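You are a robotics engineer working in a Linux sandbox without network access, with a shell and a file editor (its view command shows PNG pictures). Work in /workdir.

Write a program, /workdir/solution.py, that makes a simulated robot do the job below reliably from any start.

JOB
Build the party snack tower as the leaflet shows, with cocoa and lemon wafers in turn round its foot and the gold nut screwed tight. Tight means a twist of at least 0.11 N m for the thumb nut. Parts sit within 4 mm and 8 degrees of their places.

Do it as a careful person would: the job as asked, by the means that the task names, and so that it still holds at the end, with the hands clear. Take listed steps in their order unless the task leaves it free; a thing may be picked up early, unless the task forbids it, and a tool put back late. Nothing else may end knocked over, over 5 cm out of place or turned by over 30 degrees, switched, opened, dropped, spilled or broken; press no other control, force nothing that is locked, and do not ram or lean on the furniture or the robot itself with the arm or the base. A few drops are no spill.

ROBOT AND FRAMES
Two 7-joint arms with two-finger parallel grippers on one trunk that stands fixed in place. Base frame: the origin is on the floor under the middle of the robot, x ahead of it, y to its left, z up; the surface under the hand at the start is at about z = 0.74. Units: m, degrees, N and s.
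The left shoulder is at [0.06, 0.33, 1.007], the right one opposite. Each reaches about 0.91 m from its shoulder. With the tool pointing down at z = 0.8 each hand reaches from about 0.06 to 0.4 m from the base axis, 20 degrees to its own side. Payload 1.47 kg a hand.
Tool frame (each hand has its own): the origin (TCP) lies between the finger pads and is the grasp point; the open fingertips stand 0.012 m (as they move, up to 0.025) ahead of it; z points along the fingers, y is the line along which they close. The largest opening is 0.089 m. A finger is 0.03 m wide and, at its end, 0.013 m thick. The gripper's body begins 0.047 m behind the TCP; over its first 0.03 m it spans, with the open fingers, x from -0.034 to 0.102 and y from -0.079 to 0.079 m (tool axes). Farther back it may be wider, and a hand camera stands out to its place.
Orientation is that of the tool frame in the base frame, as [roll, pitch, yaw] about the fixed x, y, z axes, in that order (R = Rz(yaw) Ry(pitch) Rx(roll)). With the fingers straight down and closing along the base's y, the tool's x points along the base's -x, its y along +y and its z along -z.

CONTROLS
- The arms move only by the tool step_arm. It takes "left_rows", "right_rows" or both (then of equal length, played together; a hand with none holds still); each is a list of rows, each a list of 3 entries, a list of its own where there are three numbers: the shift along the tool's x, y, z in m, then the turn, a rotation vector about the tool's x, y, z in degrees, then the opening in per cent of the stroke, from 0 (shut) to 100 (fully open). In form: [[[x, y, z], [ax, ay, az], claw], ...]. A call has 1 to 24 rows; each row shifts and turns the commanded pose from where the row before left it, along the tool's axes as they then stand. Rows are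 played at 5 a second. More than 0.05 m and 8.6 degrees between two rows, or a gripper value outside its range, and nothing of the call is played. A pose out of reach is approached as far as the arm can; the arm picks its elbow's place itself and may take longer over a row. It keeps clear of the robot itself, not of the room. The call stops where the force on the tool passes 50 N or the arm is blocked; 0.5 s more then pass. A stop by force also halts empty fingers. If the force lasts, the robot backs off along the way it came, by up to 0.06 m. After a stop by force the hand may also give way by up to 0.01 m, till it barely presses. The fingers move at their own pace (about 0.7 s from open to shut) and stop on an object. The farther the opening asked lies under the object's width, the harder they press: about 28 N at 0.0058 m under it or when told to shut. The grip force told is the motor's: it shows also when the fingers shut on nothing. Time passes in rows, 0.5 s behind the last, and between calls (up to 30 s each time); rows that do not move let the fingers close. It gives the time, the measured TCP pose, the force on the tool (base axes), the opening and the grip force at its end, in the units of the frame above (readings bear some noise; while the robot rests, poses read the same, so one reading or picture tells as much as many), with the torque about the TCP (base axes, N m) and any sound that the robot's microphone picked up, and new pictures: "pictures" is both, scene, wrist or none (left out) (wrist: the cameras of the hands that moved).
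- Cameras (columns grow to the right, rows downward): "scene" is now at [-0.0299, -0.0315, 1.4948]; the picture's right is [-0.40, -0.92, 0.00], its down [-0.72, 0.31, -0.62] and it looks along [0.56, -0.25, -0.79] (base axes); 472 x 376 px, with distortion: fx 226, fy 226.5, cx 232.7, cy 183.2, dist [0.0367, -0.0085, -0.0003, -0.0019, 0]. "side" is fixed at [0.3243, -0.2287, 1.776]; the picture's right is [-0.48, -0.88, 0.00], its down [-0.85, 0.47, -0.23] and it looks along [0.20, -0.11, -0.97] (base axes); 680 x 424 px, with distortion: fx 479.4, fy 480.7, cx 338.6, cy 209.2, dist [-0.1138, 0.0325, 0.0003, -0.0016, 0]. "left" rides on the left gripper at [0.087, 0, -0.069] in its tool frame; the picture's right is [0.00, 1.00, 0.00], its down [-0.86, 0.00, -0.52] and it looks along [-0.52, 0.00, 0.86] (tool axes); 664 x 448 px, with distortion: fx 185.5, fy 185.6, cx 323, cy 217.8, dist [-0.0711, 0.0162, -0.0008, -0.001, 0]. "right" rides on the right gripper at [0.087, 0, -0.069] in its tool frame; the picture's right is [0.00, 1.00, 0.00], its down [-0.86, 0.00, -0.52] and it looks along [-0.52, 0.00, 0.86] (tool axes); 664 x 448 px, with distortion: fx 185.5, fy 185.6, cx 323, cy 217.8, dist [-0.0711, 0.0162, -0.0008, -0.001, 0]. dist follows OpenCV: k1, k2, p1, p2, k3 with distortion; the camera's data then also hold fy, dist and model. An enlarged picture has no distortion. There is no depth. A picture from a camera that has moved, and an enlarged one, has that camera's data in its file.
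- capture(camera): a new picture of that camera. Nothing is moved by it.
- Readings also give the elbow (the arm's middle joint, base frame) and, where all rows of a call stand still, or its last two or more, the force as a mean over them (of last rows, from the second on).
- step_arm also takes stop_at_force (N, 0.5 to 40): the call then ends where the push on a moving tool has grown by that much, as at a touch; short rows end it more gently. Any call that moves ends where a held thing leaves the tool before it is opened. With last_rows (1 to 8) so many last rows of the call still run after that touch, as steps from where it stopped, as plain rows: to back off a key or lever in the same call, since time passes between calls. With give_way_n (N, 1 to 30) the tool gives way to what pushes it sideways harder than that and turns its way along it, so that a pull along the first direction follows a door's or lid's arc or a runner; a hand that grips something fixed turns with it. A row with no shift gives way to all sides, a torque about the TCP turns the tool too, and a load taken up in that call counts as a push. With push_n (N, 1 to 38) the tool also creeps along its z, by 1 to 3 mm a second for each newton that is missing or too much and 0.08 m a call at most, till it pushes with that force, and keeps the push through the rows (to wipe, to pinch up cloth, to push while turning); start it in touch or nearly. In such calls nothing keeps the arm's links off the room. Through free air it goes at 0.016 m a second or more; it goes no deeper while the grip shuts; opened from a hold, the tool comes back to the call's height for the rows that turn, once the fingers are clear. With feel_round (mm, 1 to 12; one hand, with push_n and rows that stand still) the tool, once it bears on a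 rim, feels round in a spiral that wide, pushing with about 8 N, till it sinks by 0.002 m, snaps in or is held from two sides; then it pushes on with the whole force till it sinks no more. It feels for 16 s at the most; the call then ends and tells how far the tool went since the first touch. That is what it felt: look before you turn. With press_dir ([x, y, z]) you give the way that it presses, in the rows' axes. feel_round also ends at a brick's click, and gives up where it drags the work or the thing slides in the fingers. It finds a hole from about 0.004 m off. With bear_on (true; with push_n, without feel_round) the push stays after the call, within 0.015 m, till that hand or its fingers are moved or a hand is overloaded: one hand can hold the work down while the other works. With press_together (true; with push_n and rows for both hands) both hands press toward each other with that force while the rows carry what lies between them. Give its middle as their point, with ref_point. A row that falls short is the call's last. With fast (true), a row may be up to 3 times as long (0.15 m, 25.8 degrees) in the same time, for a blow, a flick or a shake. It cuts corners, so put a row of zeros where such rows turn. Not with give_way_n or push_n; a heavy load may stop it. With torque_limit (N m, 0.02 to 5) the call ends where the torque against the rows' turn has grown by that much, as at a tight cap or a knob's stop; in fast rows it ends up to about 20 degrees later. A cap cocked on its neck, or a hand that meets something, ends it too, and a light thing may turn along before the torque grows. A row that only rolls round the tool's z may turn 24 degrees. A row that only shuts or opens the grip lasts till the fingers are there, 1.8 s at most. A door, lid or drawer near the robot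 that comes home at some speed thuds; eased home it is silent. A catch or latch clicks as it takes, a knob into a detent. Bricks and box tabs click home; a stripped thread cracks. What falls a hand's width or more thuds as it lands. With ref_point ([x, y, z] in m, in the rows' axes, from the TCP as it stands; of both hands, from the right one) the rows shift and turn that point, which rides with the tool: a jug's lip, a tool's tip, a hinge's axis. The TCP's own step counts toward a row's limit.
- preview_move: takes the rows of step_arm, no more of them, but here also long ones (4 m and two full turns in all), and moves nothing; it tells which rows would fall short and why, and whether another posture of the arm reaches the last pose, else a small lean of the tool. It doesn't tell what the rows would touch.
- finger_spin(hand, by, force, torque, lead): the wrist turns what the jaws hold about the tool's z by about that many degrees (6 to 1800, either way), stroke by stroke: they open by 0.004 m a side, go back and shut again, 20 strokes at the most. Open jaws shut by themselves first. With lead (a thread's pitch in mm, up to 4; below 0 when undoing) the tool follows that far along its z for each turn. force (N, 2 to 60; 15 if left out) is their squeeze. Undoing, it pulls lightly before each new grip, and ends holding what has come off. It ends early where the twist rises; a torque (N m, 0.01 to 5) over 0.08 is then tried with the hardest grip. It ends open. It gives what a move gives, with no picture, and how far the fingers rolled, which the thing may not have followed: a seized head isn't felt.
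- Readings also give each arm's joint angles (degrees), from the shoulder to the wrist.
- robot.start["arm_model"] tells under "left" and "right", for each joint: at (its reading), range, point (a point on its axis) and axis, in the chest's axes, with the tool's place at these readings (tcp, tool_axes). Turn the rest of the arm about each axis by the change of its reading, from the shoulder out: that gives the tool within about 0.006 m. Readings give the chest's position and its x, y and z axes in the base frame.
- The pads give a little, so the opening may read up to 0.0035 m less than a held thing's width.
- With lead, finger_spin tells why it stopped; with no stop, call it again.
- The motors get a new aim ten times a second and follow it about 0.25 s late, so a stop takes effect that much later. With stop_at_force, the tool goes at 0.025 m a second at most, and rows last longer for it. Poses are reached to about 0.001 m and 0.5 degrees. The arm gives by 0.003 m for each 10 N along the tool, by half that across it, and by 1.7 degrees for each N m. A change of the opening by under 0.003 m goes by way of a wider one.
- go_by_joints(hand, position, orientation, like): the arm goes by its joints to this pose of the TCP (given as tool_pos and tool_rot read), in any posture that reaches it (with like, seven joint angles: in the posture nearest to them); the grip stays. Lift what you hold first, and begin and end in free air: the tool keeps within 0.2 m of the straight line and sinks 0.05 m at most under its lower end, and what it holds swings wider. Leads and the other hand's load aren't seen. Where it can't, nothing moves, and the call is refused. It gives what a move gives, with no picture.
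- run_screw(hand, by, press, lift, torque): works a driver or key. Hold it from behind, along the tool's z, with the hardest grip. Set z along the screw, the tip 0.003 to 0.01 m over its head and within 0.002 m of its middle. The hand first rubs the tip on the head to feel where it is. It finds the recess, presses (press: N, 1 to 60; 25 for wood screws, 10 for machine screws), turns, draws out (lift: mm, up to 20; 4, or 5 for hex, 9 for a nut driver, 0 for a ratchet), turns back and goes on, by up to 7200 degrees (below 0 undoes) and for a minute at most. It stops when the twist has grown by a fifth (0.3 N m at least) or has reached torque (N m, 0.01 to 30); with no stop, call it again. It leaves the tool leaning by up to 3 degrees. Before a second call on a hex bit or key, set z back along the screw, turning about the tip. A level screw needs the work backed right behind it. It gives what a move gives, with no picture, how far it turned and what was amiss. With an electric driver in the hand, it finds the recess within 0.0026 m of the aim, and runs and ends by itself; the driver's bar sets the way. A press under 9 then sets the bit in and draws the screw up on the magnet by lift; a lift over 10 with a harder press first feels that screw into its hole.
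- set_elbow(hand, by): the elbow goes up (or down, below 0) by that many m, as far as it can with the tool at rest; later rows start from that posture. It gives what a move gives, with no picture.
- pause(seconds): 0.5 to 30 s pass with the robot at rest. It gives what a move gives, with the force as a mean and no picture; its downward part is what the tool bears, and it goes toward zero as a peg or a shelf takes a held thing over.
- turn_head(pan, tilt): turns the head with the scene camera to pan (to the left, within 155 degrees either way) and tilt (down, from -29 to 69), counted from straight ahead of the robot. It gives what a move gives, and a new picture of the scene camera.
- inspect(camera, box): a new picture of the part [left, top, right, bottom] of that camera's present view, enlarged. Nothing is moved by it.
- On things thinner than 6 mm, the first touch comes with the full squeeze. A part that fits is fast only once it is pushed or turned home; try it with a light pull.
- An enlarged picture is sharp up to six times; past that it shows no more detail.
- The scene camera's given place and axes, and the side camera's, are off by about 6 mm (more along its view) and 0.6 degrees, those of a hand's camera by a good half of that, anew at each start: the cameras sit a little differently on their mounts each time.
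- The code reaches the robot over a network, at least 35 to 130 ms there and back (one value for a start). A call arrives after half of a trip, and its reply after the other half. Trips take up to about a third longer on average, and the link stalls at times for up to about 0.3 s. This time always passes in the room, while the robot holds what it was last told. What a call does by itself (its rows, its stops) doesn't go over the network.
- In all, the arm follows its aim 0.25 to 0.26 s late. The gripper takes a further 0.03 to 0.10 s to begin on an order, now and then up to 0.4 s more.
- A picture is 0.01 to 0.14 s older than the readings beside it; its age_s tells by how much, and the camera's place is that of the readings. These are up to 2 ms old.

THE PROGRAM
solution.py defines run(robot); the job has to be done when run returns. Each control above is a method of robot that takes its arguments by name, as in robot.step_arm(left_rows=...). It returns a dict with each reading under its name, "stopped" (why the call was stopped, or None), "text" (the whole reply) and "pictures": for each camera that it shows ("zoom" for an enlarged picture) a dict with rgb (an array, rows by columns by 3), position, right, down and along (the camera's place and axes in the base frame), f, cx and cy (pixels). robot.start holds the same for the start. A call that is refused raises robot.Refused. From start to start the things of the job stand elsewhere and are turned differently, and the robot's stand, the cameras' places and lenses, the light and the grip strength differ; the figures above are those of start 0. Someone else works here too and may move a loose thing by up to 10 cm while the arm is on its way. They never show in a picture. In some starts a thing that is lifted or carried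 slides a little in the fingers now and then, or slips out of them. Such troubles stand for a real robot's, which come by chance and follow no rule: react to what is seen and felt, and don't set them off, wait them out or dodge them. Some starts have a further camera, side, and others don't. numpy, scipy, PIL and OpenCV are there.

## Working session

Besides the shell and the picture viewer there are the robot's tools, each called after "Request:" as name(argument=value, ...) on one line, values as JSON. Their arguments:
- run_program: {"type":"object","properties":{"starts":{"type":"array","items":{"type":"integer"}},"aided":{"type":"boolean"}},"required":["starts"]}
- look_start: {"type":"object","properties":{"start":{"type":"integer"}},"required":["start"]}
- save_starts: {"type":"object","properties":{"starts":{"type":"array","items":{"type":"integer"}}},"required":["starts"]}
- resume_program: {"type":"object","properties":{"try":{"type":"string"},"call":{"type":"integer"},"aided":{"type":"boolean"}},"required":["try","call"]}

Start 0 reads:
time: 0.0
left_tool_pos: [0.4591, -0.0575, 1.0072]
left_tool_rot: [-180.0, 0.0, 180.0]
left_wrist_force: [1.4, 0.3, 0.0]
left_ft_torque: [-0.02, -0.03, 0.0]
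left_opening: 0.0889
left_finger_force: 0.0
left_joint angles: [40.7, 15.7, 4.1, 90.5, -1.2, 73.8, -135.0]
left_elbow: [0.1575, 0.2428, 1.2731]
right_tool_pos: [0.3489, -0.5263, 1.0573]
right_tool_rot: [-180.0, 0.0, 180.0]
right_wrist_force: [-0.3, 0.5, -0.9]
right_ft_torque: [-0.01, 0.0, 0.01]
right_opening: 0.0887
right_finger_force: 0.2
right_joint angles: [-53.6, -26.4, 15.4, 126.3, 6.9, 79.4, 139.0]
right_elbow: [0.022, -0.2515, 1.2934]
chest position: [-0.0, 0.0001, 1.0072]
chest axes: [[1.0, 0.0004, 0.0], [-0.0004, 1.0, 0.0], [0.0, 0.0, 1.0]]
head pan, tilt: [-23.5, 52.0]
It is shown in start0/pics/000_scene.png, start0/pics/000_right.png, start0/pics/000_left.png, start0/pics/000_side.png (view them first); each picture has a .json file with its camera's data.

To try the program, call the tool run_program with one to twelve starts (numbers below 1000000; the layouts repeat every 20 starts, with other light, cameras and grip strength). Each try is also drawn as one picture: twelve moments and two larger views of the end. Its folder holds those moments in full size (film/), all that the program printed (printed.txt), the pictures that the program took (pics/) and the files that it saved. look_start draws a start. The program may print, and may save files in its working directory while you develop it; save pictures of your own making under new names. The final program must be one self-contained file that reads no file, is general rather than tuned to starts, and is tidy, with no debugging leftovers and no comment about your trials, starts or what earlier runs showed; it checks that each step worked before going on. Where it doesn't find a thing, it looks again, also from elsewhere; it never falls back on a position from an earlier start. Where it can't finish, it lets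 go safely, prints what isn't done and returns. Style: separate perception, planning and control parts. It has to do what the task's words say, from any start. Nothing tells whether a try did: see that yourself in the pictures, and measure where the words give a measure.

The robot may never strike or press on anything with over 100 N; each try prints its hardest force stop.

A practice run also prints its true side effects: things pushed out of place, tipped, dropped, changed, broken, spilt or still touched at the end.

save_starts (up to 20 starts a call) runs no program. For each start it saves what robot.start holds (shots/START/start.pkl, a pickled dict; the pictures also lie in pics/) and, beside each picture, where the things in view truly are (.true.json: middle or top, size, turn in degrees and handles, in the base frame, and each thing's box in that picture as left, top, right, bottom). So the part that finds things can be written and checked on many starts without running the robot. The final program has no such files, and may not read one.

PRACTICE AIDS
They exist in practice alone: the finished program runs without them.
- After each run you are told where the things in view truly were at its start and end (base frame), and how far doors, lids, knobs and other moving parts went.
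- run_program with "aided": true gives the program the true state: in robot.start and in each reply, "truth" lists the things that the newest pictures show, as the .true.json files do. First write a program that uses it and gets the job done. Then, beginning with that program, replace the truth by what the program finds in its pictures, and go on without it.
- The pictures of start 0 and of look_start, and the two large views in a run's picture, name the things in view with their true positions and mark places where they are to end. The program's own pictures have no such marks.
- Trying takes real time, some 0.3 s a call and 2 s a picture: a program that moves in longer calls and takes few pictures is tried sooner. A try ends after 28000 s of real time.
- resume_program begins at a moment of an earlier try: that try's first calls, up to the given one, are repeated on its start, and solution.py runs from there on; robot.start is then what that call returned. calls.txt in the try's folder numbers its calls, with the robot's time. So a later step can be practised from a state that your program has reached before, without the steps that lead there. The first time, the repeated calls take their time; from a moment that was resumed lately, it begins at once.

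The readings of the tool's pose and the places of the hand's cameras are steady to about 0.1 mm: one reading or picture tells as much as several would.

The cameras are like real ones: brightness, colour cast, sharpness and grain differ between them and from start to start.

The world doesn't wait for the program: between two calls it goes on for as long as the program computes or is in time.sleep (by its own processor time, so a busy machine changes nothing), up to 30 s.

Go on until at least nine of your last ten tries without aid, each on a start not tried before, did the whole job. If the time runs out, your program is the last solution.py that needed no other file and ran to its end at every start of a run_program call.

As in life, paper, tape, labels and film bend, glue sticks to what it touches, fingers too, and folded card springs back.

```bash
cd /workdir; ls -laR . | head -50; cat start0/pics/*.json; nproc; free -g; python3 -c "import cv2, numpy, scipy; print(cv2.__version__, numpy.__version__, scipy.__version__)"
```

```text
.:
total 16
drwxr-xr-x  4 agent agent 4096 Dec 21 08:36 .
drwxr-xr-x 22 root  root  4096 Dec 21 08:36 ..
drwxr-xr-x  2 agent agent 4096 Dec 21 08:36 pics
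drwxr-xr-x  3 agent agent 4096 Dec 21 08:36 start0

./pics:
total 8
drwxr-xr-x 2 agent agent 4096 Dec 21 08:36 .
drwxr-xr-x 4 agent agent 4096 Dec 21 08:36 ..

./start0:
total 12
drwxr-xr-x 3 agent agent 4096 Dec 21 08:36 .
drwxr-xr-x 4 agent agent 4096 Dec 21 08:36 ..
drwxr-xr-x 2 agent agent 4096 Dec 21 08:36 pics

./start0/pics:
total 1468
drwxr-xr-x 2 agent agent   4096 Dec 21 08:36 .
drwxr-xr-x 3 agent agent   4096 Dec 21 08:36 ..
-rw-r--r-- 1 agent agent    273 Jan  1  1970 000_left.json
-rw-r--r-- 1 agent agent 406747 Jan  1  1970 000_left.png
-rw-r--r-- 1 agent agent    274 Jan  1  1970 000_right.json
-rw-r--r-- 1 agent agent 399154 Jan  1  1970 000_right.png
-rw-r--r-- 1 agent agent    279 Jan  1  1970 000_scene.json
-rw-r--r-- 1 agent agent 257021 Jan  1  1970 000_scene.png
-rw-r--r-- 1 agent agent    273 Jan  1  1970 000_side.json
-rw-r--r-- 1 agent agent 405760 Jan  1  1970 000_side.png
{"position": [0.3723, -0.0571, 1.0761], "right": [0.0001, 1.0, -0.0002], "down": [0.8559, 0.0, 0.5171], "along": [0.5171, -0.0002, -0.8559], "f": 185.5, "cx": 323.0, "cy": 217.8, "fy": 185.6, "dist": [-0.0711, 0.0162, -0.0008, -0.001, 0], "model": "radial", "age_s": 0.028}{"position": [0.2625, -0.5266, 1.1265], "right": [-0.0, 1.0, -0.0003], "down": [0.8561, 0.0001, 0.5169], "along": [0.5169, -0.0002, -0.8561], "f": 185.5, "cx": 323.0, "cy": 217.8, "fy": 185.6, "dist": [-0.0711, 0.0162, -0.0008, -0.001, 0], "model": "radial", "age_s": 0.032}{"position": [-0.0299, -0.0315, 1.4948], "right": [-0.3988, -0.917, 0.0], "down": [-0.7231, 0.3144, -0.6151], "along": [0.564, -0.2453, -0.7885], "f": 226.0, "cx": 232.7, "cy": 183.2, "fy": 226.5, "dist": [0.0367, -0.0085, -0.0003, -0.0019, 0], "model": "radial", "age_s": 0.042}{"position": [0.3243, -0.2287, 1.776], "right": [-0.4838, -0.8752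, 0.0], "down": [-0.852, 0.471, -0.2285], "along": [0.2, -0.1106, -0.9735], "f": 479.4, "cx": 338.6, "cy": 209.2, "fy": 480.7, "dist": [-0.1138, 0.0325, 0.0003, -0.0016, 0], "model": "radial", "age_s": 0.046}2
               total        used        free      shared  buff/cache   available
Mem:               3           0           3           0           0           3
Swap:              0           0           0
4.12.0 2.3.5 1.16.1
```

View /workdir/start0/pics/000_scene.png

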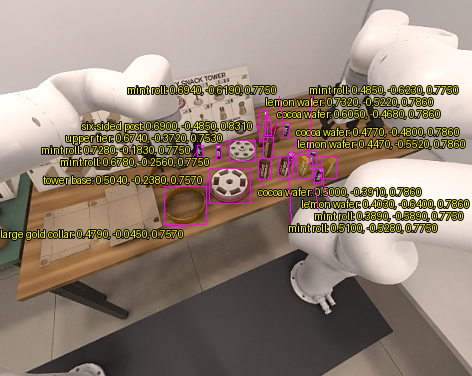

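View /workdir/start0/pics/000_right.png

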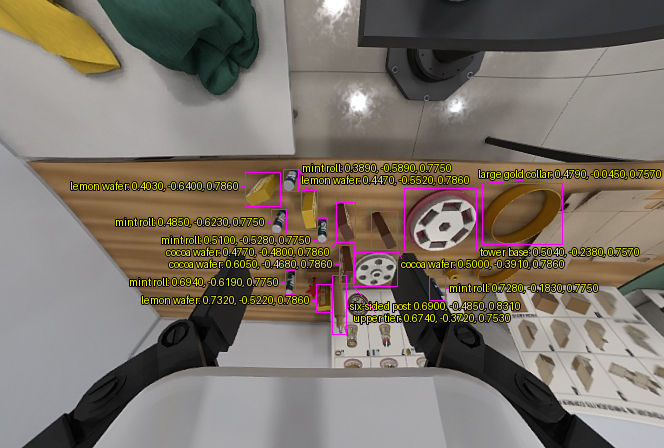

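View /workdir/start0/pics/000_left.png

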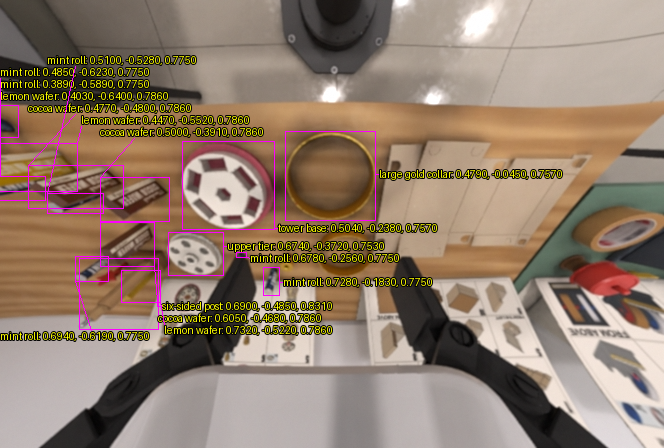

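View /workdir/start0/pics/000_side.png

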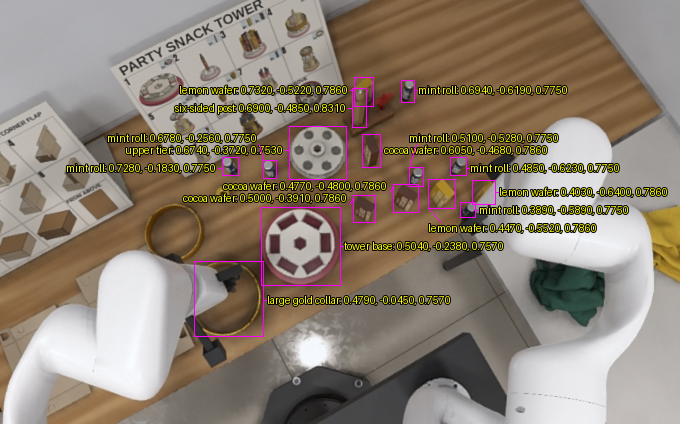

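Request:
save_starts(starts=[0,1,2,3,4,5,6,7,8,9,10,11,12,13,14,15,16,17,18,19])

```text
shots/0: start.pkl, pics/000_scene.true.json, pics/000_right.true.json, pics/000_left.true.json, pics/000_side.true.json
shots/1: start.pkl, pics/000_scene.true.json, pics/000_right.true.json, pics/000_left.true.json, pics/000_side.true.json
shots/2: start.pkl, pics/000_scene.true.json, pics/000_right.true.json, pics/000_left.true.json, pics/000_side.true.json
shots/3: start.pkl, pics/000_scene.true.json, pics/000_right.true.json, pics/000_left.true.json, pics/000_side.true.json
shots/4: start.pkl, pics/000_scene.true.json, pics/000_right.true.json, pics/000_left.true.json, pics/000_side.true.json
shots/5: start.pkl, pics/000_scene.true.json, pics/000_right.true.json, pics/000_left.true.json, pics/000_side.true.json
shots/6: start.pkl, pics/000_scene.true.json, pics/000_right.true.json, pics/000_left.true.json, pics/000_side.true.json
shots/7: start.pkl, pics/000_scene.true.json, pics/000_right.true.json, pics/000_left.true.json, pics/000_side.true.json
shots/8: start.pkl, pics/000_scene.true.json, pics/000_right.true.json, pics/000_left.true.json, pics/000_side.true.json
shots/9: start.pkl, pics/000_scene.true.json, pics/000_right.true.json, pics/000_left.true.json, pics/000_side.true.json
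shots/10: start.pkl, pics/000_scene.true.json, pics/000_right.true.json, pics/000_left.true.json, pics/000_side.true.json
shots/11: start.pkl, pics/000_scene.true.json, pics/000_right.true.json, pics/000_left.true.json, pics/000_side.true.json
shots/12: start.pkl, pics/000_scene.true.json, pics/000_right.true.json, pics/000_left.true.json, pics/000_side.true.json
shots/13: start.pkl, pics/000_scene.true.json, pics/000_right.true.json, pics/000_left.true.json, pics/000_side.true.json
shots/14: start.pkl, pics/000_scene.true.json, pics/000_right.true.json, pics/000_left.true.json, pics/000_side.true.json
shots/15: start.pkl, pics/000_scene.true.json, pics/000_right.true.json, pics/000_left.true.json, pics/000_side.true.json
shots/16: start.pkl, pics/000_scene.true.json, pics/000_right.true.json, pics/000_left.true.json, pics/000_side.true.json
shots/17: start.pkl, pics/000_scene.true.json, pics/000_right.true.json, pics/000_left.true.json, pics/000_side.true.json
shots/18: start.pkl, pics/000_scene.true.json, pics/000_right.true.json, pics/000_left.true.json, pics/000_side.true.json
shots/19: start.pkl, pics/000_scene.true.json, pics/000_right.true.json, pics/000_left.true.json, pics/000_side.true.json
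```

```bash
cd /workdir; ls shots/0 shots/0/pics; cat shots/0/pics/000_side.true.json; echo; python3 -c "
import pickle
d=pickle.load(open('shots/0/start.pkl','rb'))
for k,v in d.items():
    if k=='pictures':
        for c,p in v.items(): print(c,{a:(b if a!='rgb' else b.shape) for a,b in p.items()})
    else: print(k,':',v)
"; pip list 2>/dev/null
```

```text
shots/0:
pics
start.pkl

shots/0/pics:
000_left.json
000_left.png
000_left.true.json
000_right.json
000_right.png
000_right.true.json
000_scene.json
000_scene.png
000_scene.true.json
000_side.json
000_side.png
000_side.true.json
{"time_s": 0.0, "things": [{"name": "tower base", "centre": [0.504, -0.238, 0.757], "size": [0.17, 0.17, 0.034], "yaw": -87.0, "tilt": 0, "foot_top_z": [0.74, 0.774], "box": [261, 207, 340, 285]}, {"name": "six-sided post", "centre": [0.69, -0.485, 0.831], "size": [0.028, 0.024, 0.173], "yaw": -90.0, "tilt": 0, "foot_top_z": [0.745, 0.918], "box": [352, 88, 366, 127]}, {"name": "cocoa wafer", "centre": [0.5, -0.391, 0.786], "size": [0.04, 0.02, 0.092], "yaw": 31.0, "tilt": 0, "foot_top_z": [0.74, 0.832], "box": [353, 195, 375, 222]}, {"name": "lemon wafer", "centre": [0.447, -0.552, 0.786], "size": [0.04, 0.02, 0.092], "yaw": -171.0, "tilt": 0, "foot_top_z": [0.74, 0.832], "box": [428, 179, 455, 208]}, {"name": "cocoa wafer", "centre": [0.477, -0.48, 0.786], "size": [0.04, 0.02, 0.092], "yaw": -154.0, "tilt": 0, "foot_top_z": [0.74, 0.832], "box": [393, 184, 418, 212]}, {"name": "lemon wafer", "centre": [0.403, -0.64, 0.786], "size": [0.04, 0.02, 0.092], "yaw": -67.0, "tilt": 0, "foot_top_z": [0.74, 0.832], "box": [472, 180, 495, 204]}, {"name": "cocoa wafer", "centre": [0.605, -0.468, 0.786], "size": [0.04, 0.02, 0.092], "yaw": -10.0, "tilt": 0, "foot_top_z": [0.74, 0.832], "box": [362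, 134, 380, 167]}, {"name": "lemon wafer", "centre": [0.732, -0.522, 0.786], "size": [0.04, 0.02, 0.092], "yaw": -75.0, "tilt": 0, "foot_top_z": [0.74, 0.832], "box": [354, 77, 373, 106]}, {"name": "upper tier", "centre": [0.674, -0.372, 0.753], "size": [0.128, 0.126, 0.026], "yaw": -90.0, "tilt": 0, "foot_top_z": [0.74, 0.766], "box": [289, 126, 346, 179]}, {"name": "mint roll", "centre": [0.389, -0.589, 0.775], "size": [0.02, 0.02, 0.07], "yaw": 173.0, "tilt": 0, "foot_top_z": [0.74, 0.81], "box": [460, 202, 475, 217]}, {"name": "mint roll", "centre": [0.728, -0.183, 0.775], "size": [0.02, 0.02, 0.07], "yaw": -74.0, "tilt": 0, "foot_top_z": [0.74, 0.81], "box": [222, 157, 238, 175]}, {"name": "mint roll", "centre": [0.678, -0.256, 0.775], "size": [0.02, 0.02, 0.07], "yaw": 145.0, "tilt": 0, "foot_top_z": [0.74, 0.81], "box": [263, 160, 276, 178]}, {"name": "mint roll", "centre": [0.485, -0.623, 0.775], "size": [0.02, 0.02, 0.07], "yaw": -52.0, "tilt": 0, "foot_top_z": [0.74, 0.81], "box": [450, 157, 466, 175]}, {"name": "mint roll", "centre": [0.694, -0.619, 0.775], "size": [0.02, 0.02, 0.07], "yaw": -68.0, "tilt": 0, "foot_top_z": [0.74, 0.81], "box": [401, 80, 414, 102]}, {"name": "mint roll", "centre": [0.51, -0.528, 0.775], "size": [0.02, 0.02, 0.07], "yaw": -37.0, "tilt": 0, "foot_top_z": [0.74, 0.81], "box": [409, 167, 423, 186]}, {"name": "large gold collar", "centre": [0.479, -0.045, 0.757], "size": [0.153, 0.153, 0.034], "yaw": -82.0, "tilt": 0, "foot_top_z": [0.74, 0.774], "box": [194, 261, 263, 336]}]}
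stopped : None
text : time: 0.0
left_tool_pos: [0.4591, -0.0575, 1.0072]
left_tool_rot: [-180.0, 0.0, 180.0]
left_wrist_force: [1.4, 0.3, 0.0]
left_ft_torque: [-0.02, -0.03, 0.0]
left_opening: 0.0889
left_finger_force: 0.0
left_joint angles: [40.7, 15.7, 4.1, 90.5, -1.2, 73.8, -135.0]
left_elbow: [0.1575, 0.2428, 1.2731]
right_tool_pos: [0.3489, -0.5263, 1.0573]
right_tool_rot: [-180.0, 0.0, 180.0]
right_wrist_force: [-0.3, 0.5, -0.9]
right_ft_torque: [-0.01, 0.0, 0.01]
right_opening: 0.0887
right_finger_force: 0.2
right_joint angles: [-53.6, -26.4, 15.4, 126.3, 6.9, 79.4, 139.0]
right_elbow: [0.022, -0.2515, 1.2934]
chest position: [-0.0, 0.0001, 1.0072]
chest axes: [[1.0, 0.0004, 0.0], [-0.0004, 1.0, 0.0], [0.0, 0.0, 1.0]]
head pan, tilt: [-23.5, 52.0]
time : 0.0
left_tool_pos : [0.4591, -0.0575, 1.0072]
left_tool_rot : [-180.0, 0.0, 180.0]
left_wrist_force : [1.4, 0.3, 0.0]
left_ft_torque : [-0.02, -0.03, 0.0]
left_opening : 0.0889
left_finger_force : 0.0
left_joint angles : [40.7, 15.7, 4.1, 90.5, -1.2, 73.8, -135.0]
left_elbow : [0.1575, 0.2428, 1.2731]
right_tool_pos : [0.3489, -0.5263, 1.0573]
right_tool_rot : [-180.0, 0.0, 180.0]
right_wrist_force : [-0.3, 0.5, -0.9]
right_ft_torque : [-0.01, 0.0, 0.01]
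right_opening : 0.0887
right_finger_force : 0.2
right_joint angles : [-53.6, -26.4, 15.4, 126.3, 6.9, 79.4, 139.0]
right_elbow : [0.022, -0.2515, 1.2934]
chest position : [-0.0, 0.0001, 1.0072]
chest axes : [[1.0, 0.0004, 0.0], [-0.0004, 1.0, 0.0], [0.0, 0.0, 1.0]]
head pan, tilt : [-23.5, 52.0]
scene {'position': array([-0.0299, -0.0315,  1.4948]), 'right': array([-0.3988, -0.917 ,  0.    ]), 'down': array([-0.7231,  0.3144, -0.6151]), 'along': array([ 0.564 , -0.2453, -0.7885]), 'f': 226.0, 'cx': 232.7, 'cy': 183.2, 'fy': 226.5, 'dist': array([ 0.0367, -0.0085, -0.0003, -0.0019,  0.    ]), 'model': 'radial', 'age_s': 0.042, 'rgb': (376, 472, 3)}
right {'position': array([ 0.2625, -0.5266,  1.1265]), 'right': array([-0.e+00,  1.e+00, -3.e-04]), 'down': array([8.561e-01, 1.000e-04, 5.169e-01]), 'along': array([ 5.169e-01, -2.000e-04, -8.561e-01]), 'f': 185.5, 'cx': 323.0, 'cy': 217.8, 'fy': 185.6, 'dist': array([-0.0711,  0.0162, -0.0008, -0.001 ,  0.    ]), 'model': 'radial', 'age_s': 0.032, 'rgb': (448, 664, 3)}
left {'position': array([ 0.3723, -0.0571,  1.0761]), 'right': array([ 1.e-04,  1.e+00, -2.e-04]), 'down': array([0.8559, 0.    , 0.5171]), 'along': array([ 5.171e-01, -2.000e-04, -8.559e-01]), 'f': 185.5, 'cx': 323.0, 'cy': 217.8, 'fy': 185.6, 'dist': array([-0.0711,  0.0162, -0.0008, -0.001 ,  0.    ]), 'model': 'radial', 'age_s': 0.028, 'rgb': (448, 664, 3)}
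side {'position': array([ 0.3243, -0.2287,  1.776 ]), 'right': array([-0.4838, -0.8752,  0.    ]), 'down': array([-0.852 ,  0.471 , -0.2285]), 'along': array([ 0.2   , -0.1106, -0.9735]), 'f': 479.4, 'cx': 338.6, 'cy': 209.2, 'fy': 480.7, 'dist': array([-0.1138,  0.0325,  0.0003, -0.0016,  0.    ]), 'model': 'radial', 'age_s': 0.046, 'rgb': (424, 680, 3)}
arm_model : {'left': {'at': [40.66, 15.71, 4.12, 90.48, -1.18, 73.84, -135.03], 'range': [[-175.0, 175.0], [-116.0, 118.0], [-175.0, 175.0], [-3.0, 181.0], [-175.0, 175.0], [-95.0, 178.0], [-175.0, 175.0]], 'point': [[0.06, 0.33, 0.0], [0.06, 0.33, 0.0], [0.1202, 0.2783, 0.282], [0.156, 0.2426, 0.2679], [0.4052, -0.0039, 0.247], [0.4052, -0.0039, 0.247], [0.459, -0.0576, 0.15]], 'axis': [[0.0, 0.0, -1.0], [0.6516, 0.7586, 0.0], [-0.2054, 0.1765, -0.9626], [0.7023, 0.7116, -0.0194], [-0.6798, 0.6786, 0.2781], [0.7065, 0.7077, 0.0004], [-0.0004, -0.0002, 1.0]], 'slides': [False, False, False, False, False, False, False], 'tcp': [0.4591, -0.0576, 0.0002], 'tool_axes': [[-1.0, -0.0002, -0.0004], [-0.0002, 1.0, 0.0002], [0.0004, 0.0002, -1.0]]}, 'right': {'at': [-53.56, -26.45, 15.37, 126.32, 6.89, 79.37, 138.96], 'range': [[-175.0, 175.0], [-116.0, 118.0], [-175.0, 175.0], [-3.0, 181.0], [-175.0, 175.0], [-95.0, 178.0], [-175.0, 175.0]], 'point': [[0.06, -0.33, 0.0], [0.06, -0.33, 0.0], [-0.0175, -0.225, 0.2623], [0.0206, -0.2532, 0.2849], [0.2914, -0.4764, 0.2974], [0.2914, -0.4764, 0.2974], [0.3488, -0.5263, 0.2004]], 'axis': [[0.0, 0.0, 1.0], [0.8045, 0.5939, 0.0], [-0.2645, 0.3583, 0.8954], [0.6349, 0.7636, -0.118], [0.7416, -0.6451, -0.1843], [0.6563, 0.7545, 0.0], [0.0001, -0.0001, -1.0]], 'slides': [False, False, False, False, False, False, False], 'tcp': [0.3488, -0.5263, 0.0506], 'tool_axes': [[-1.0, -0.0004, -0.0001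], [-0.0004, 1.0, -0.0001], [0.0001, -0.0001, -1.0]]}}
```

```bash
cd /workdir; mkdir -p tools view; cat > tools/montage.py <<'E'
import pickle, numpy as np, cv2, json
for cam in ['side','scene']:
    ims=[]
    for s in range(20):
        d=pickle.load(open(f'shots/{s}/start.pkl','rb'))
        p=d['pictures']
        if cam=='scene':
            print(s,{c:(q['rgb'].shape[:2],q['f']) for c,q in p.items()},d['left_tool_pos'],d['right_tool_pos'],d['head pan, tilt'],d['chest position'])
        if cam in p:
            im=cv2.resize(p[cam]['rgb'],(640,440)).copy()
            cv2.putText(im,str(s),(5,25),0,1,(255,0,0),2)
            ims.append(im)
    for k in range(0,len(ims),6):
        g=ims[k:k+6]
        while len(g)<6: g.append(np.zeros_like(g[0]))
        m=np.vstack([np.hstack(g[:3]),np.hstack(g[3:])])
        cv2.imwrite(f'view/m_{cam}_{k//6}.png',m[...,::-1])
E
python3 tools/montage.py; ls view; python3 -c "
import json,glob,collections
for s in range(20):
    T={}
    for f in glob.glob(f'shots/{s}/pics/*.true.json'):
        for t in json.load(open(f))['things']:
            T[(t['name'],tuple(t['centre']))]=t
    print(s,dict(collections.Counter(k[0] for k in T)))
"
```

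```text
0 {'scene': ((376, 472), 226.0), 'right': ((448, 664), 185.5), 'left': ((448, 664), 185.5), 'side': ((424, 680), 479.4)} [0.4591, -0.0575, 1.0072] [0.3489, -0.5263, 1.0573] [-23.5, 52.0] [-0.0, 0.0001, 1.0072]
1 {'scene': ((376, 472), 205.7), 'right': ((448, 664), 185.5), 'left': ((448, 664), 185.5), 'side': ((424, 680), 455.0)} [0.3879, -0.0539, 1.0621] [0.3964, -0.5034, 1.0733] [-24.5, 55.8] [0.0, 0.0, 1.007]
2 {'scene': ((376, 472), 220.1), 'right': ((448, 664), 185.5), 'left': ((448, 664), 185.5), 'side': ((424, 680), 446.9)} [0.4612, -0.0389, 1.0082] [0.4191, -0.4847, 1.0843] [-19.0, 52.4] [0.0001, 0.0, 1.0069]
3 {'scene': ((376, 472), 197.0), 'right': ((448, 664), 185.5), 'left': ((448, 664), 185.5), 'side': ((424, 680), 378.7)} [0.4573, -0.0707, 1.0134] [0.4573, -0.4618, 1.0617] [-19.3, 54.8] [-0.0, -0.0001, 1.0069]
4 {'scene': ((376, 472), 194.5), 'right': ((448, 664), 185.5), 'left': ((448, 664), 185.5), 'side': ((424, 680), 367.6)} [0.4593, -0.0567, 0.9891] [0.2829, -0.4145, 0.9867] [-26.7, 54.6] [0.0001, -0.0001, 1.007]
5 {'scene': ((376, 472), 199.2), 'right': ((448, 664), 185.5), 'left': ((448, 664), 185.5), 'side': ((424, 680), 475.3)} [0.4629, -0.003, 1.0292] [0.4119, -0.491, 1.0198] [-17.0, 54.6] [0.0001, -0.0001, 1.0069]
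6 {'scene': ((376, 472), 216.6), 'right': ((448, 664), 185.5), 'left': ((448, 664), 185.5), 'side': ((424, 680), 422.6)} [0.3895, -0.0412, 1.0937] [0.3381, -0.5052, 1.0763] [-24.1, 51.6] [0.0001, 0.0, 1.0071]
7 {'scene': ((376, 472), 190.8), 'right': ((448, 664), 185.5), 'left': ((448, 664), 185.5), 'side': ((424, 680), 395.3)} [0.5049, -0.003, 1.0177] [0.3382, -0.5174, 1.035] [-23.9, 53.8] [0.0, 0.0, 1.0071]
8 {'scene': ((376, 472), 221.3), 'right': ((448, 664), 185.5), 'left': ((448, 664), 185.5), 'side': ((424, 680), 435.6)} [0.4625, -0.011, 1.0883] [0.4267, -0.4782, 1.0567] [-22.1, 54.5] [0.0002, -0.0003, 1.0072]
9 {'scene': ((376, 472), 195.1), 'right': ((448, 664), 185.5), 'left': ((448, 664), 185.5), 'side': ((424, 680), 363.0)} [0.4623, -0.0235, 1.0] [0.4526, -0.4535, 0.9991] [-20.0, 57.0] [0.0, 0.0001, 1.007]
10 {'scene': ((376, 472), 225.1), 'right': ((448, 664), 185.5), 'left': ((448, 664), 185.5), 'side': ((424, 680), 402.8)} [0.527, 0.0321, 1.0502] [0.3884, -0.3783, 1.0695] [-19.8, 52.7] [0.0001, 0.0002, 1.007]
11 {'scene': ((376, 472), 209.2), 'right': ((448, 664), 185.5), 'left': ((448, 664), 185.5), 'side': ((424, 680), 393.7)} [0.4622, 0.0195, 1.0008] [0.436, -0.3657, 1.0293] [-19.6, 51.1] [0.0001, 0.0001, 1.0069]
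12 {'scene': ((376, 472), 227.4), 'right': ((448, 664), 185.5), 'left': ((448, 664), 185.5), 'side': ((424, 680), 517.0)} [0.3903, -0.0344, 1.0941] [0.4195, -0.4845, 1.039] [-15.9, 52.4] [0.0, 0.0001, 1.007]
13 {'scene': ((376, 472), 237.5), 'right': ((448, 664), 185.5), 'left': ((448, 664), 185.5), 'side': ((424, 680), 471.7)} [0.4571, -0.0738, 0.9976] [0.4113, -0.4912, 1.0803] [-16.2, 57.7] [0.0001, 0.0, 1.007]
14 {'scene': ((376, 472), 218.4), 'right': ((448, 664), 185.5), 'left': ((448, 664), 185.5), 'side': ((424, 680), 498.0)} [0.3899, 0.0364, 1.0938] [0.4193, -0.4686, 1.0618] [-19.2, 54.6] [0.0001, 0.0002, 1.0069]
15 {'scene': ((376, 472), 239.0), 'right': ((448, 664), 185.5), 'left': ((448, 664), 185.5), 'side': ((424, 680), 461.3)} [0.3904, -0.0312, 1.0603] [0.3761, -0.3781, 1.0827] [-24.0, 58.7] [0.0, -0.0001, 1.007]
16 {'scene': ((376, 472), 179.7), 'right': ((448, 664), 185.5), 'left': ((448, 664), 185.5), 'side': ((424, 680), 439.0)} [0.3902, -0.0324, 1.0463] [0.3601, -0.4755, 0.9999] [-21.5, 57.1] [-0.0002, -0.0, 1.007]
17 {'scene': ((376, 472), 243.0), 'right': ((448, 664), 185.5), 'left': ((448, 664), 185.5), 'side': ((424, 680), 393.3)} [0.4558, -0.0817, 1.0029] [0.2781, -0.4277, 1.0436] [-21.3, 53.5] [0.0, 0.0001, 1.007]
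18 {'scene': ((376, 472), 200.6), 'right': ((448, 664), 185.5), 'left': ((448, 664), 185.5), 'side': ((424, 680), 449.1)} [0.4628, -0.0123, 0.9886] [0.363, -0.4715, 0.984] [-18.6, 54.1] [-0.0001, -0.0, 1.0072]
19 {'scene': ((376, 472), 248.1), 'right': ((448, 664), 185.5), 'left': ((448, 664), 185.5), 'side': ((424, 680), 480.6)} [0.461, 0.0409, 0.9939] [0.4636, -0.4418, 0.9885] [-20.5, 52.8] [-0.0001, -0.0, 1.0071]
m_scene_0.png
m_scene_1.png
m_scene_2.png
m_scene_3.png
m_side_0.png
m_side_1.png
m_side_2.png
m_side_3.png
0 {'tower base': 1, 'six-sided post': 1, 'cocoa wafer': 3, 'lemon wafer': 3, 'upper tier': 1, 'mint roll': 6, 'large gold collar': 1}
1 {'tower base': 1, 'six-sided post': 1, 'cocoa wafer': 3, 'lemon wafer': 3, 'upper tier': 1, 'mint roll': 6, 'large gold collar': 1}
2 {'tower base': 1, 'six-sided post': 1, 'cocoa wafer': 3, 'lemon wafer': 3, 'upper tier': 1, 'mint roll': 6, 'large gold collar': 1}
3 {'tower base': 1, 'six-sided post': 1, 'cocoa wafer': 3, 'lemon wafer': 3, 'upper tier': 1, 'mint roll': 6, 'large gold collar': 1}
4 {'tower base': 1, 'six-sided post': 1, 'cocoa wafer': 3, 'lemon wafer': 3, 'upper tier': 1, 'mint roll': 6, 'large gold collar': 1}
5 {'tower base': 1, 'six-sided post': 1, 'cocoa wafer': 3, 'lemon wafer': 3, 'upper tier': 1, 'mint roll': 6, 'large gold collar': 1}
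6 {'tower base': 1, 'six-sided post': 1, 'cocoa wafer': 3, 'lemon wafer': 3, 'upper tier': 1, 'mint roll': 6, 'large gold collar': 1}
7 {'tower base': 1, 'six-sided post': 1, 'cocoa wafer': 3, 'lemon wafer': 3, 'upper tier': 1, 'mint roll': 6, 'large gold collar': 1}
8 {'tower base': 1, 'six-sided post': 1, 'cocoa wafer': 3, 'lemon wafer': 3, 'upper tier': 1, 'mint roll': 6, 'large gold collar': 1}
9 {'tower base': 1, 'six-sided post': 1, 'cocoa wafer': 3, 'lemon wafer': 3, 'upper tier': 1, 'mint roll': 6, 'large gold collar': 1}
10 {'tower base': 1, 'six-sided post': 1, 'cocoa wafer': 3, 'lemon wafer': 3, 'upper tier': 1, 'mint roll': 6, 'large gold collar': 1}
11 {'tower base': 1, 'six-sided post': 1, 'cocoa wafer': 3, 'lemon wafer': 3, 'upper tier': 1, 'mint roll': 6, 'large gold collar': 1}
12 {'tower base': 1, 'six-sided post': 1, 'cocoa wafer': 3, 'lemon wafer': 3, 'upper tier': 1, 'mint roll': 6, 'large gold collar': 1}
13 {'tower base': 1, 'six-sided post': 1, 'cocoa wafer': 3, 'lemon wafer': 3, 'upper tier': 1, 'mint roll': 6, 'large gold collar': 1}
14 {'tower base': 1, 'six-sided post': 1, 'cocoa wafer': 3, 'lemon wafer': 3, 'upper tier': 1, 'mint roll': 6, 'large gold collar': 1}
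15 {'tower base': 1, 'six-sided post': 1, 'cocoa wafer': 3, 'lemon wafer': 3, 'upper tier': 1, 'mint roll': 6, 'large gold collar': 1}
16 {'tower base': 1, 'six-sided post': 1, 'cocoa wafer': 3, 'lemon wafer': 3, 'upper tier': 1, 'mint roll': 6, 'large gold collar': 1}
17 {'tower base': 1, 'six-sided post': 1, 'cocoa wafer': 3, 'lemon wafer': 3, 'upper tier': 1, 'mint roll': 6, 'large gold collar': 1}
18 {'tower base': 1, 'six-sided post': 1, 'cocoa wafer': 3, 'lemon wafer': 3, 'upper tier': 1, 'mint roll': 6, 'large gold collar': 1}
19 {'tower base': 1, 'six-sided post': 1, 'cocoa wafer': 3, 'lemon wafer': 3, 'upper tier': 1, 'mint roll': 6, 'large gold collar': 1}
```

View /workdir/view/m_side_0.png

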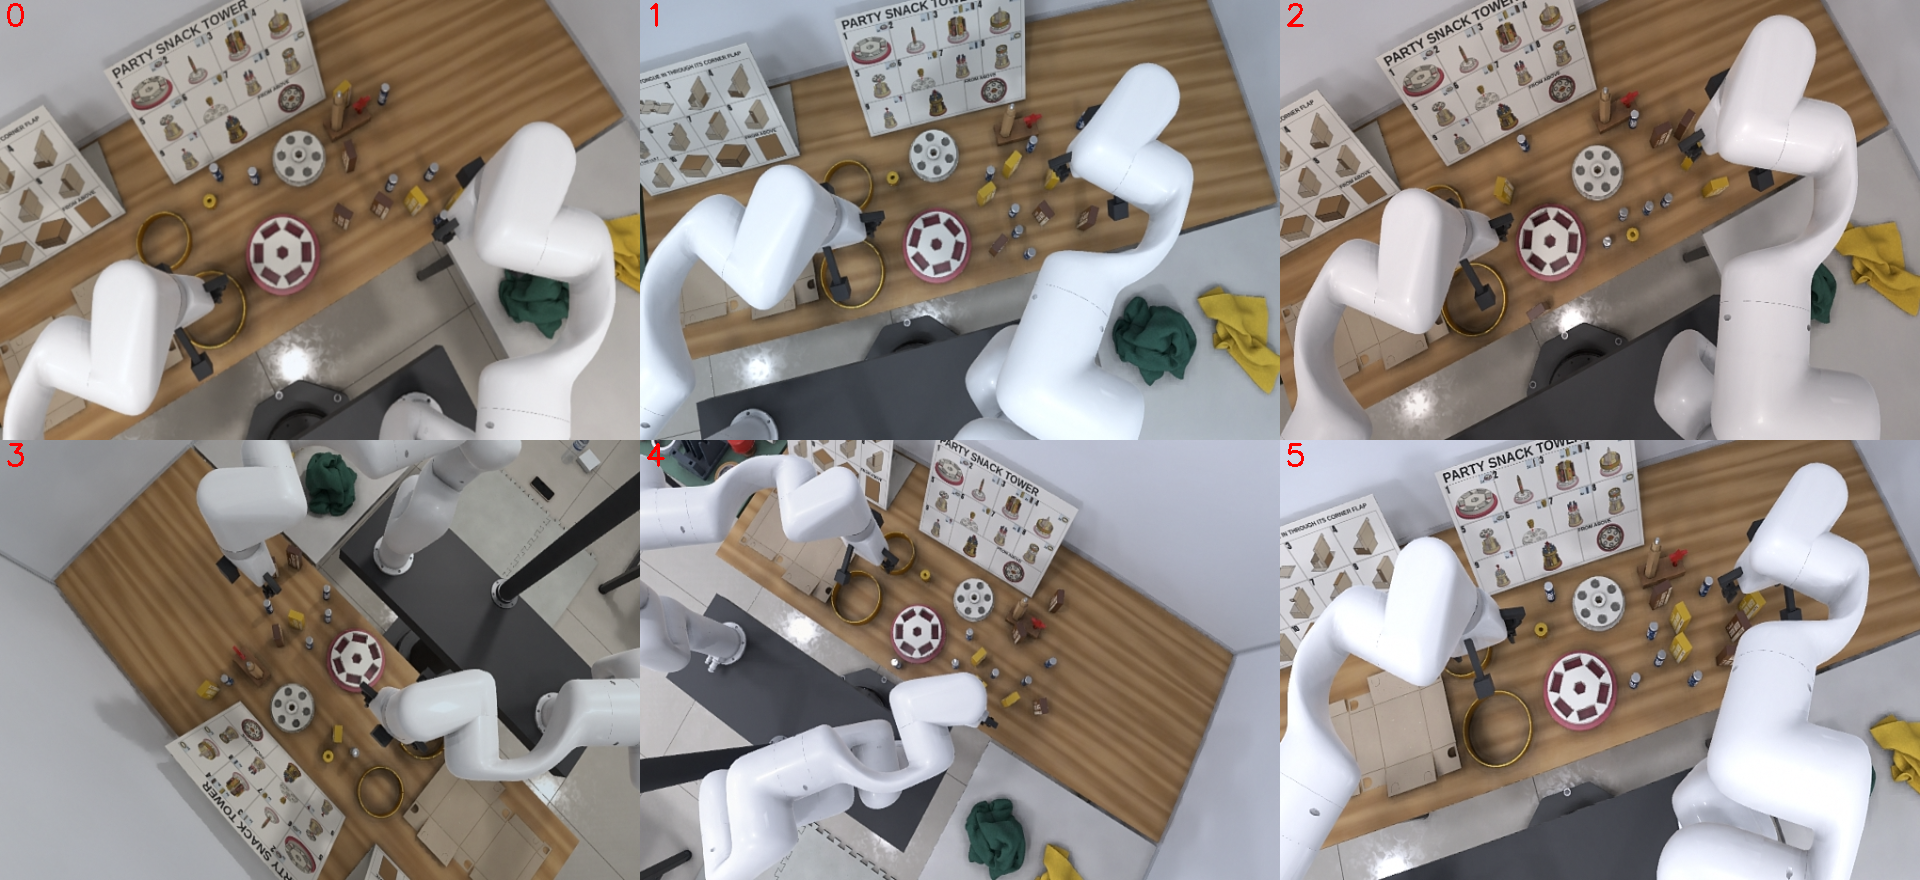

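View /workdir/view/m_side_1.png

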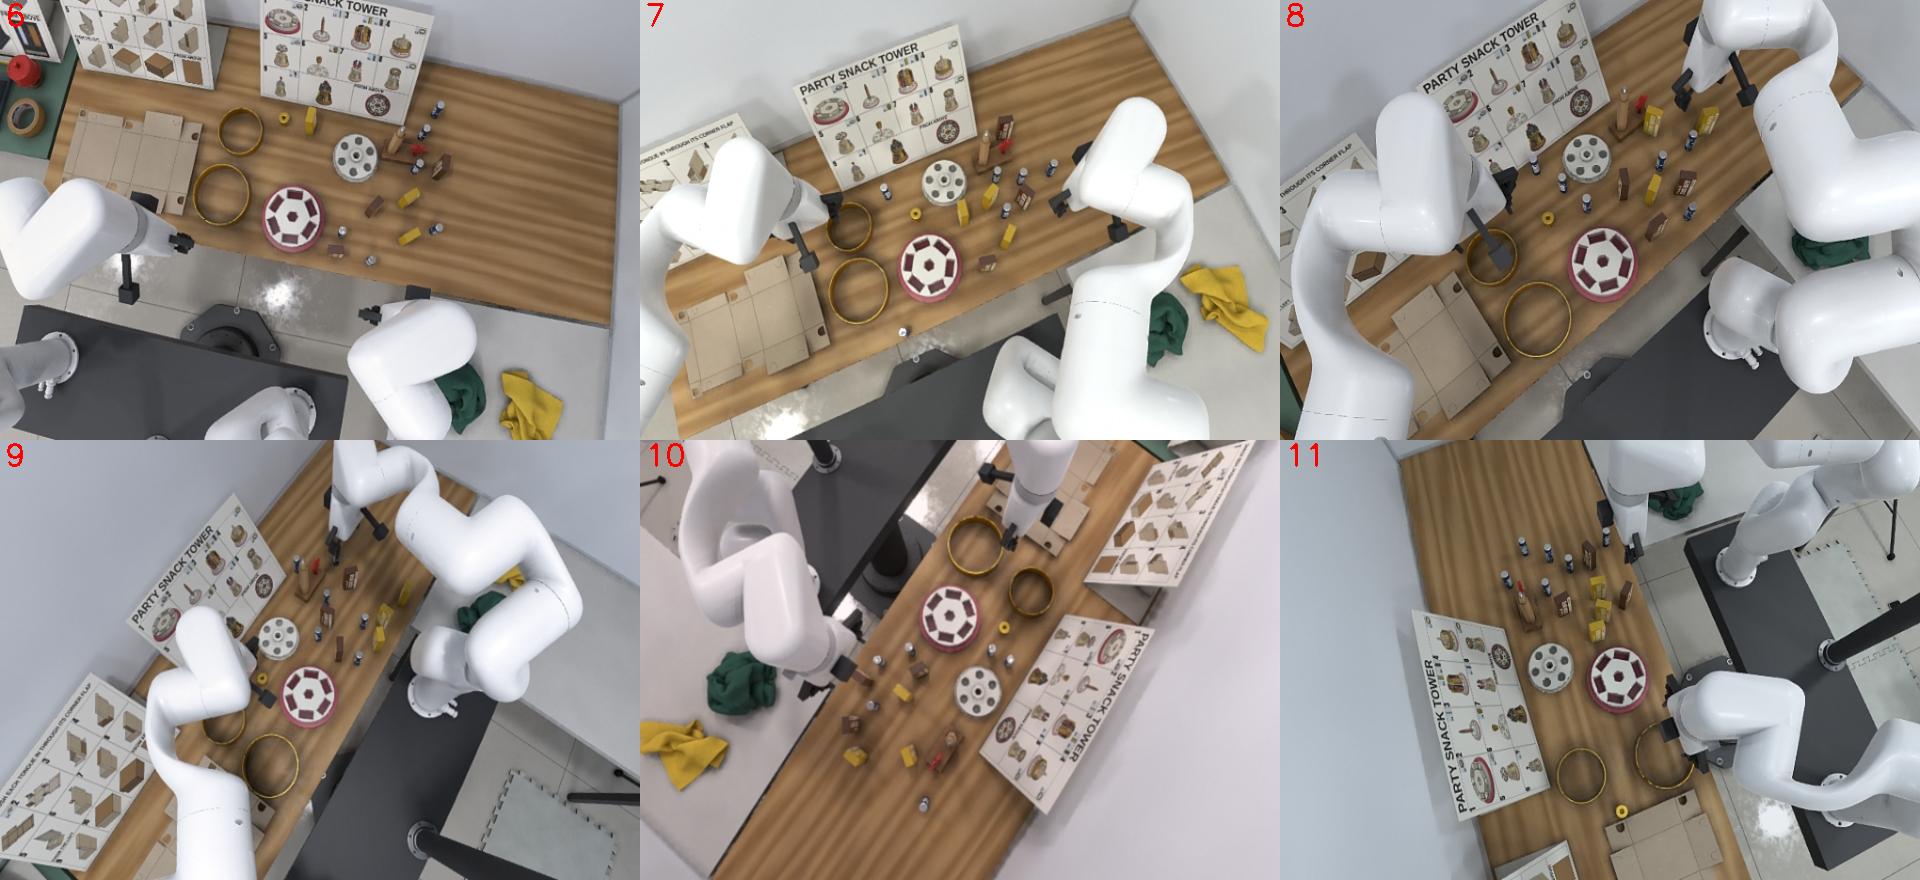

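```bash
cd /workdir; cat > solution.py <<'E'
import numpy as np, cv2, pickle
def save(name, r):
    p = r['pictures']['zoom']
    cv2.imwrite(name + '.png', p['rgb'][..., ::-1])
    print(name, p['rgb'].shape, {k: v for k, v in p.items() if k != 'rgb'})
def run(robot):
    r = robot.inspect(camera='side', box=[100, 0, 360, 180]); save('z_leaf_side', r); print(r['text'])
    r = robot.inspect(camera='scene', box=[160, 60, 280, 155]); save('z_leaf_scene', r)
    r = robot.inspect(camera='side', box=[320, 60, 440, 140]); save('z_post', r)
    r = robot.inspect(camera='side', box=[200, 110, 370, 290]); save('z_base', r)
    r = robot.inspect(camera='right', box=[230, 160, 500, 340]); save('z_r', r)
E
```

```text
(no output)
```

Request:
run_program(starts=[0])

```text
start 0: the program ran to its end; ended at 1 s after 5 calls; force stops 0; side effects: none; picture: runs/002_start0/film.png
truly, at the start (base frame, m): tower base middle [0.504, -0.238, 0.757], turned -87.0 degrees; six-sided post middle [0.69, -0.485, 0.831], turned -90.0 degrees; cocoa wafer middle [0.5, -0.391, 0.786], turned 31.0 degrees; lemon wafer middle [0.447, -0.552, 0.786], turned -171.0 degrees; cocoa wafer middle [0.477, -0.48, 0.786], turned -154.0 degrees; lemon wafer middle [0.403, -0.64, 0.786], turned -67.0 degrees; cocoa wafer middle [0.605, -0.468, 0.786], turned -10.0 degrees; lemon wafer middle [0.732, -0.522, 0.786], turned -75.0 degrees; upper tier middle [0.674, -0.372, 0.753], turned -90.0 degrees; mint roll middle [0.389, -0.589, 0.775], turned 173.0 degrees; mint roll middle [0.728, -0.183, 0.775], turned -74.0 degrees; mint roll middle [0.678, -0.256, 0.775], turned 145.0 degrees; mint roll middle [0.485, -0.623, 0.775], turned -52.0 degrees; mint roll middle [0.694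, -0.619, 0.775], turned -68.0 degrees; mint roll middle [0.51, -0.528, 0.775], turned -37.0 degrees; large gold collar middle [0.479, -0.045, 0.757], turned -82.0 degrees
truly, at the end (base frame, m): tower base middle [0.504, -0.238, 0.757], turned -87.0 degrees; six-sided post middle [0.69, -0.485, 0.831], turned -90.0 degrees; cocoa wafer middle [0.5, -0.391, 0.786], turned 31.0 degrees; lemon wafer middle [0.447, -0.552, 0.786], turned -171.0 degrees; cocoa wafer middle [0.477, -0.48, 0.786], turned -154.0 degrees; lemon wafer middle [0.403, -0.64, 0.786], turned -67.0 degrees; cocoa wafer middle [0.605, -0.468, 0.786], turned -10.0 degrees; lemon wafer middle [0.732, -0.522, 0.786], turned -75.0 degrees; upper tier middle [0.674, -0.372, 0.753], turned -90.0 degrees; mint roll middle [0.389, -0.589, 0.775], turned 173.0 degrees; mint roll middle [0.728, -0.183, 0.775], turned -74.0 degrees; mint roll middle [0.678, -0.256, 0.775], turned 145.0 degrees; mint roll middle [0.485, -0.623, 0.775], turned -52.0 degrees; mint roll middle [0.694, -0.619, 0.775], turned -68.0 degrees; mint roll middle [0.51, -0.528, 0.775], turned -37.0 degrees; large gold collar middle [0.479, -0.045, 0.757], turned -82.0 degrees
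z_leaf_side (423, 680, 3) {'position': array([ 0.3243, -0.2287,  1.776 ]), 'right': array([-0.4838, -0.8752,  0.    ]), 'down': array([-0.852 ,  0.471 , -0.2285]), 'along': array([ 0.2   , -0.1106, -0.9735]), 'f': 1070.9, 'cx': 594.1, 'cy': 488.4, 'age_s': 0.046}
2.23 times; it has an f, cx and cy of its own
z_leaf_scene (376, 472, 3) {'position': array([-0.0299, -0.0314,  1.4948]), 'right': array([-0.3992, -0.9169,  0.    ]), 'down': array([-0.7229,  0.3147, -0.6151]), 'along': array([ 0.5639, -0.2455, -0.7885]), 'f': 892.3, 'cx': 285.3, 'cy': 483.5, 'age_s': 0.036}
z_post (423, 680, 3) {'position': array([ 0.3243, -0.2287,  1.776 ]), 'right': array([-0.4838, -0.8752,  0.    ]), 'down': array([-0.852 ,  0.471 , -0.2285]), 'along': array([ 0.2   , -0.1106, -0.9735]), 'f': 2471.7, 'cx': 122.1, 'cy': 780.1, 'age_s': 0.037}
z_base (423, 680, 3) {'position': array([ 0.3243, -0.2287,  1.776 ]), 'right': array([-0.4838, -0.8752,  0.    ]), 'down': array([-0.852 ,  0.471 , -0.2285]), 'along': array([ 0.2   , -0.1106, -0.9735]), 'f': 1116.4, 'cx': 466.5, 'cy': 233.5, 'age_s': 0.04}
z_r (447, 664, 3) {'position': array([ 0.2623, -0.5267,  1.1265]), 'right': array([ 4.e-04,  1.e+00, -4.e-04]), 'down': array([ 8.560e-01, -2.000e-04,  5.169e-01]), 'along': array([ 5.169e-01, -5.000e-04, -8.560e-01]), 'f': 426.5, 'cx': 223.2, 'cy': 141.9, 'age_s': 0.043}
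```

```bash
cd /workdir; ls -R runs/002_start0; cat runs/002_start0/calls.txt; python3 -c "
import cv2,numpy as np,glob
d='runs/002_start0/'
f=lambda n: cv2.resize(cv2.imread(glob.glob(d+'**/'+n+'.png',recursive=True)[0]),(900,560),interpolation=cv2.INTER_CUBIC)
cv2.imwrite('view/a.png',np.vstack([np.hstack([f('z_leaf_side'),f('z_leaf_scene')]),np.hstack([f('z_post'),f('z_r')])]))"
```

```text
runs/002_start0:
calls.txt
film
film.png
pics
printed.txt
solution.py
z_base.png
z_leaf_scene.png
z_leaf_side.png
z_post.png
z_r.png

runs/002_start0/film:
00_0s.png
01_0s.png
02_0s.png
03_0s.png
04_0s.png
05_0s.png
06_1s.png
07_1s.png
08_1s.png
09_1s.png
10_1s.png
11_1s.png

runs/002_start0/pics:
000_left.json
000_left.png
000_right.json
000_right.png
000_scene.json
000_scene.png
000_side.json
000_side.png
001_zoom.json
001_zoom.png
002_zoom.json
002_zoom.png
003_zoom.json
003_zoom.png
004_zoom.json
004_zoom.png
005_zoom.json
005_zoom.png
1 0.1 s inspect
2 0.3 s inspect
3 0.4 s inspect
4 0.6 s inspect
5 0.7 s inspect
```

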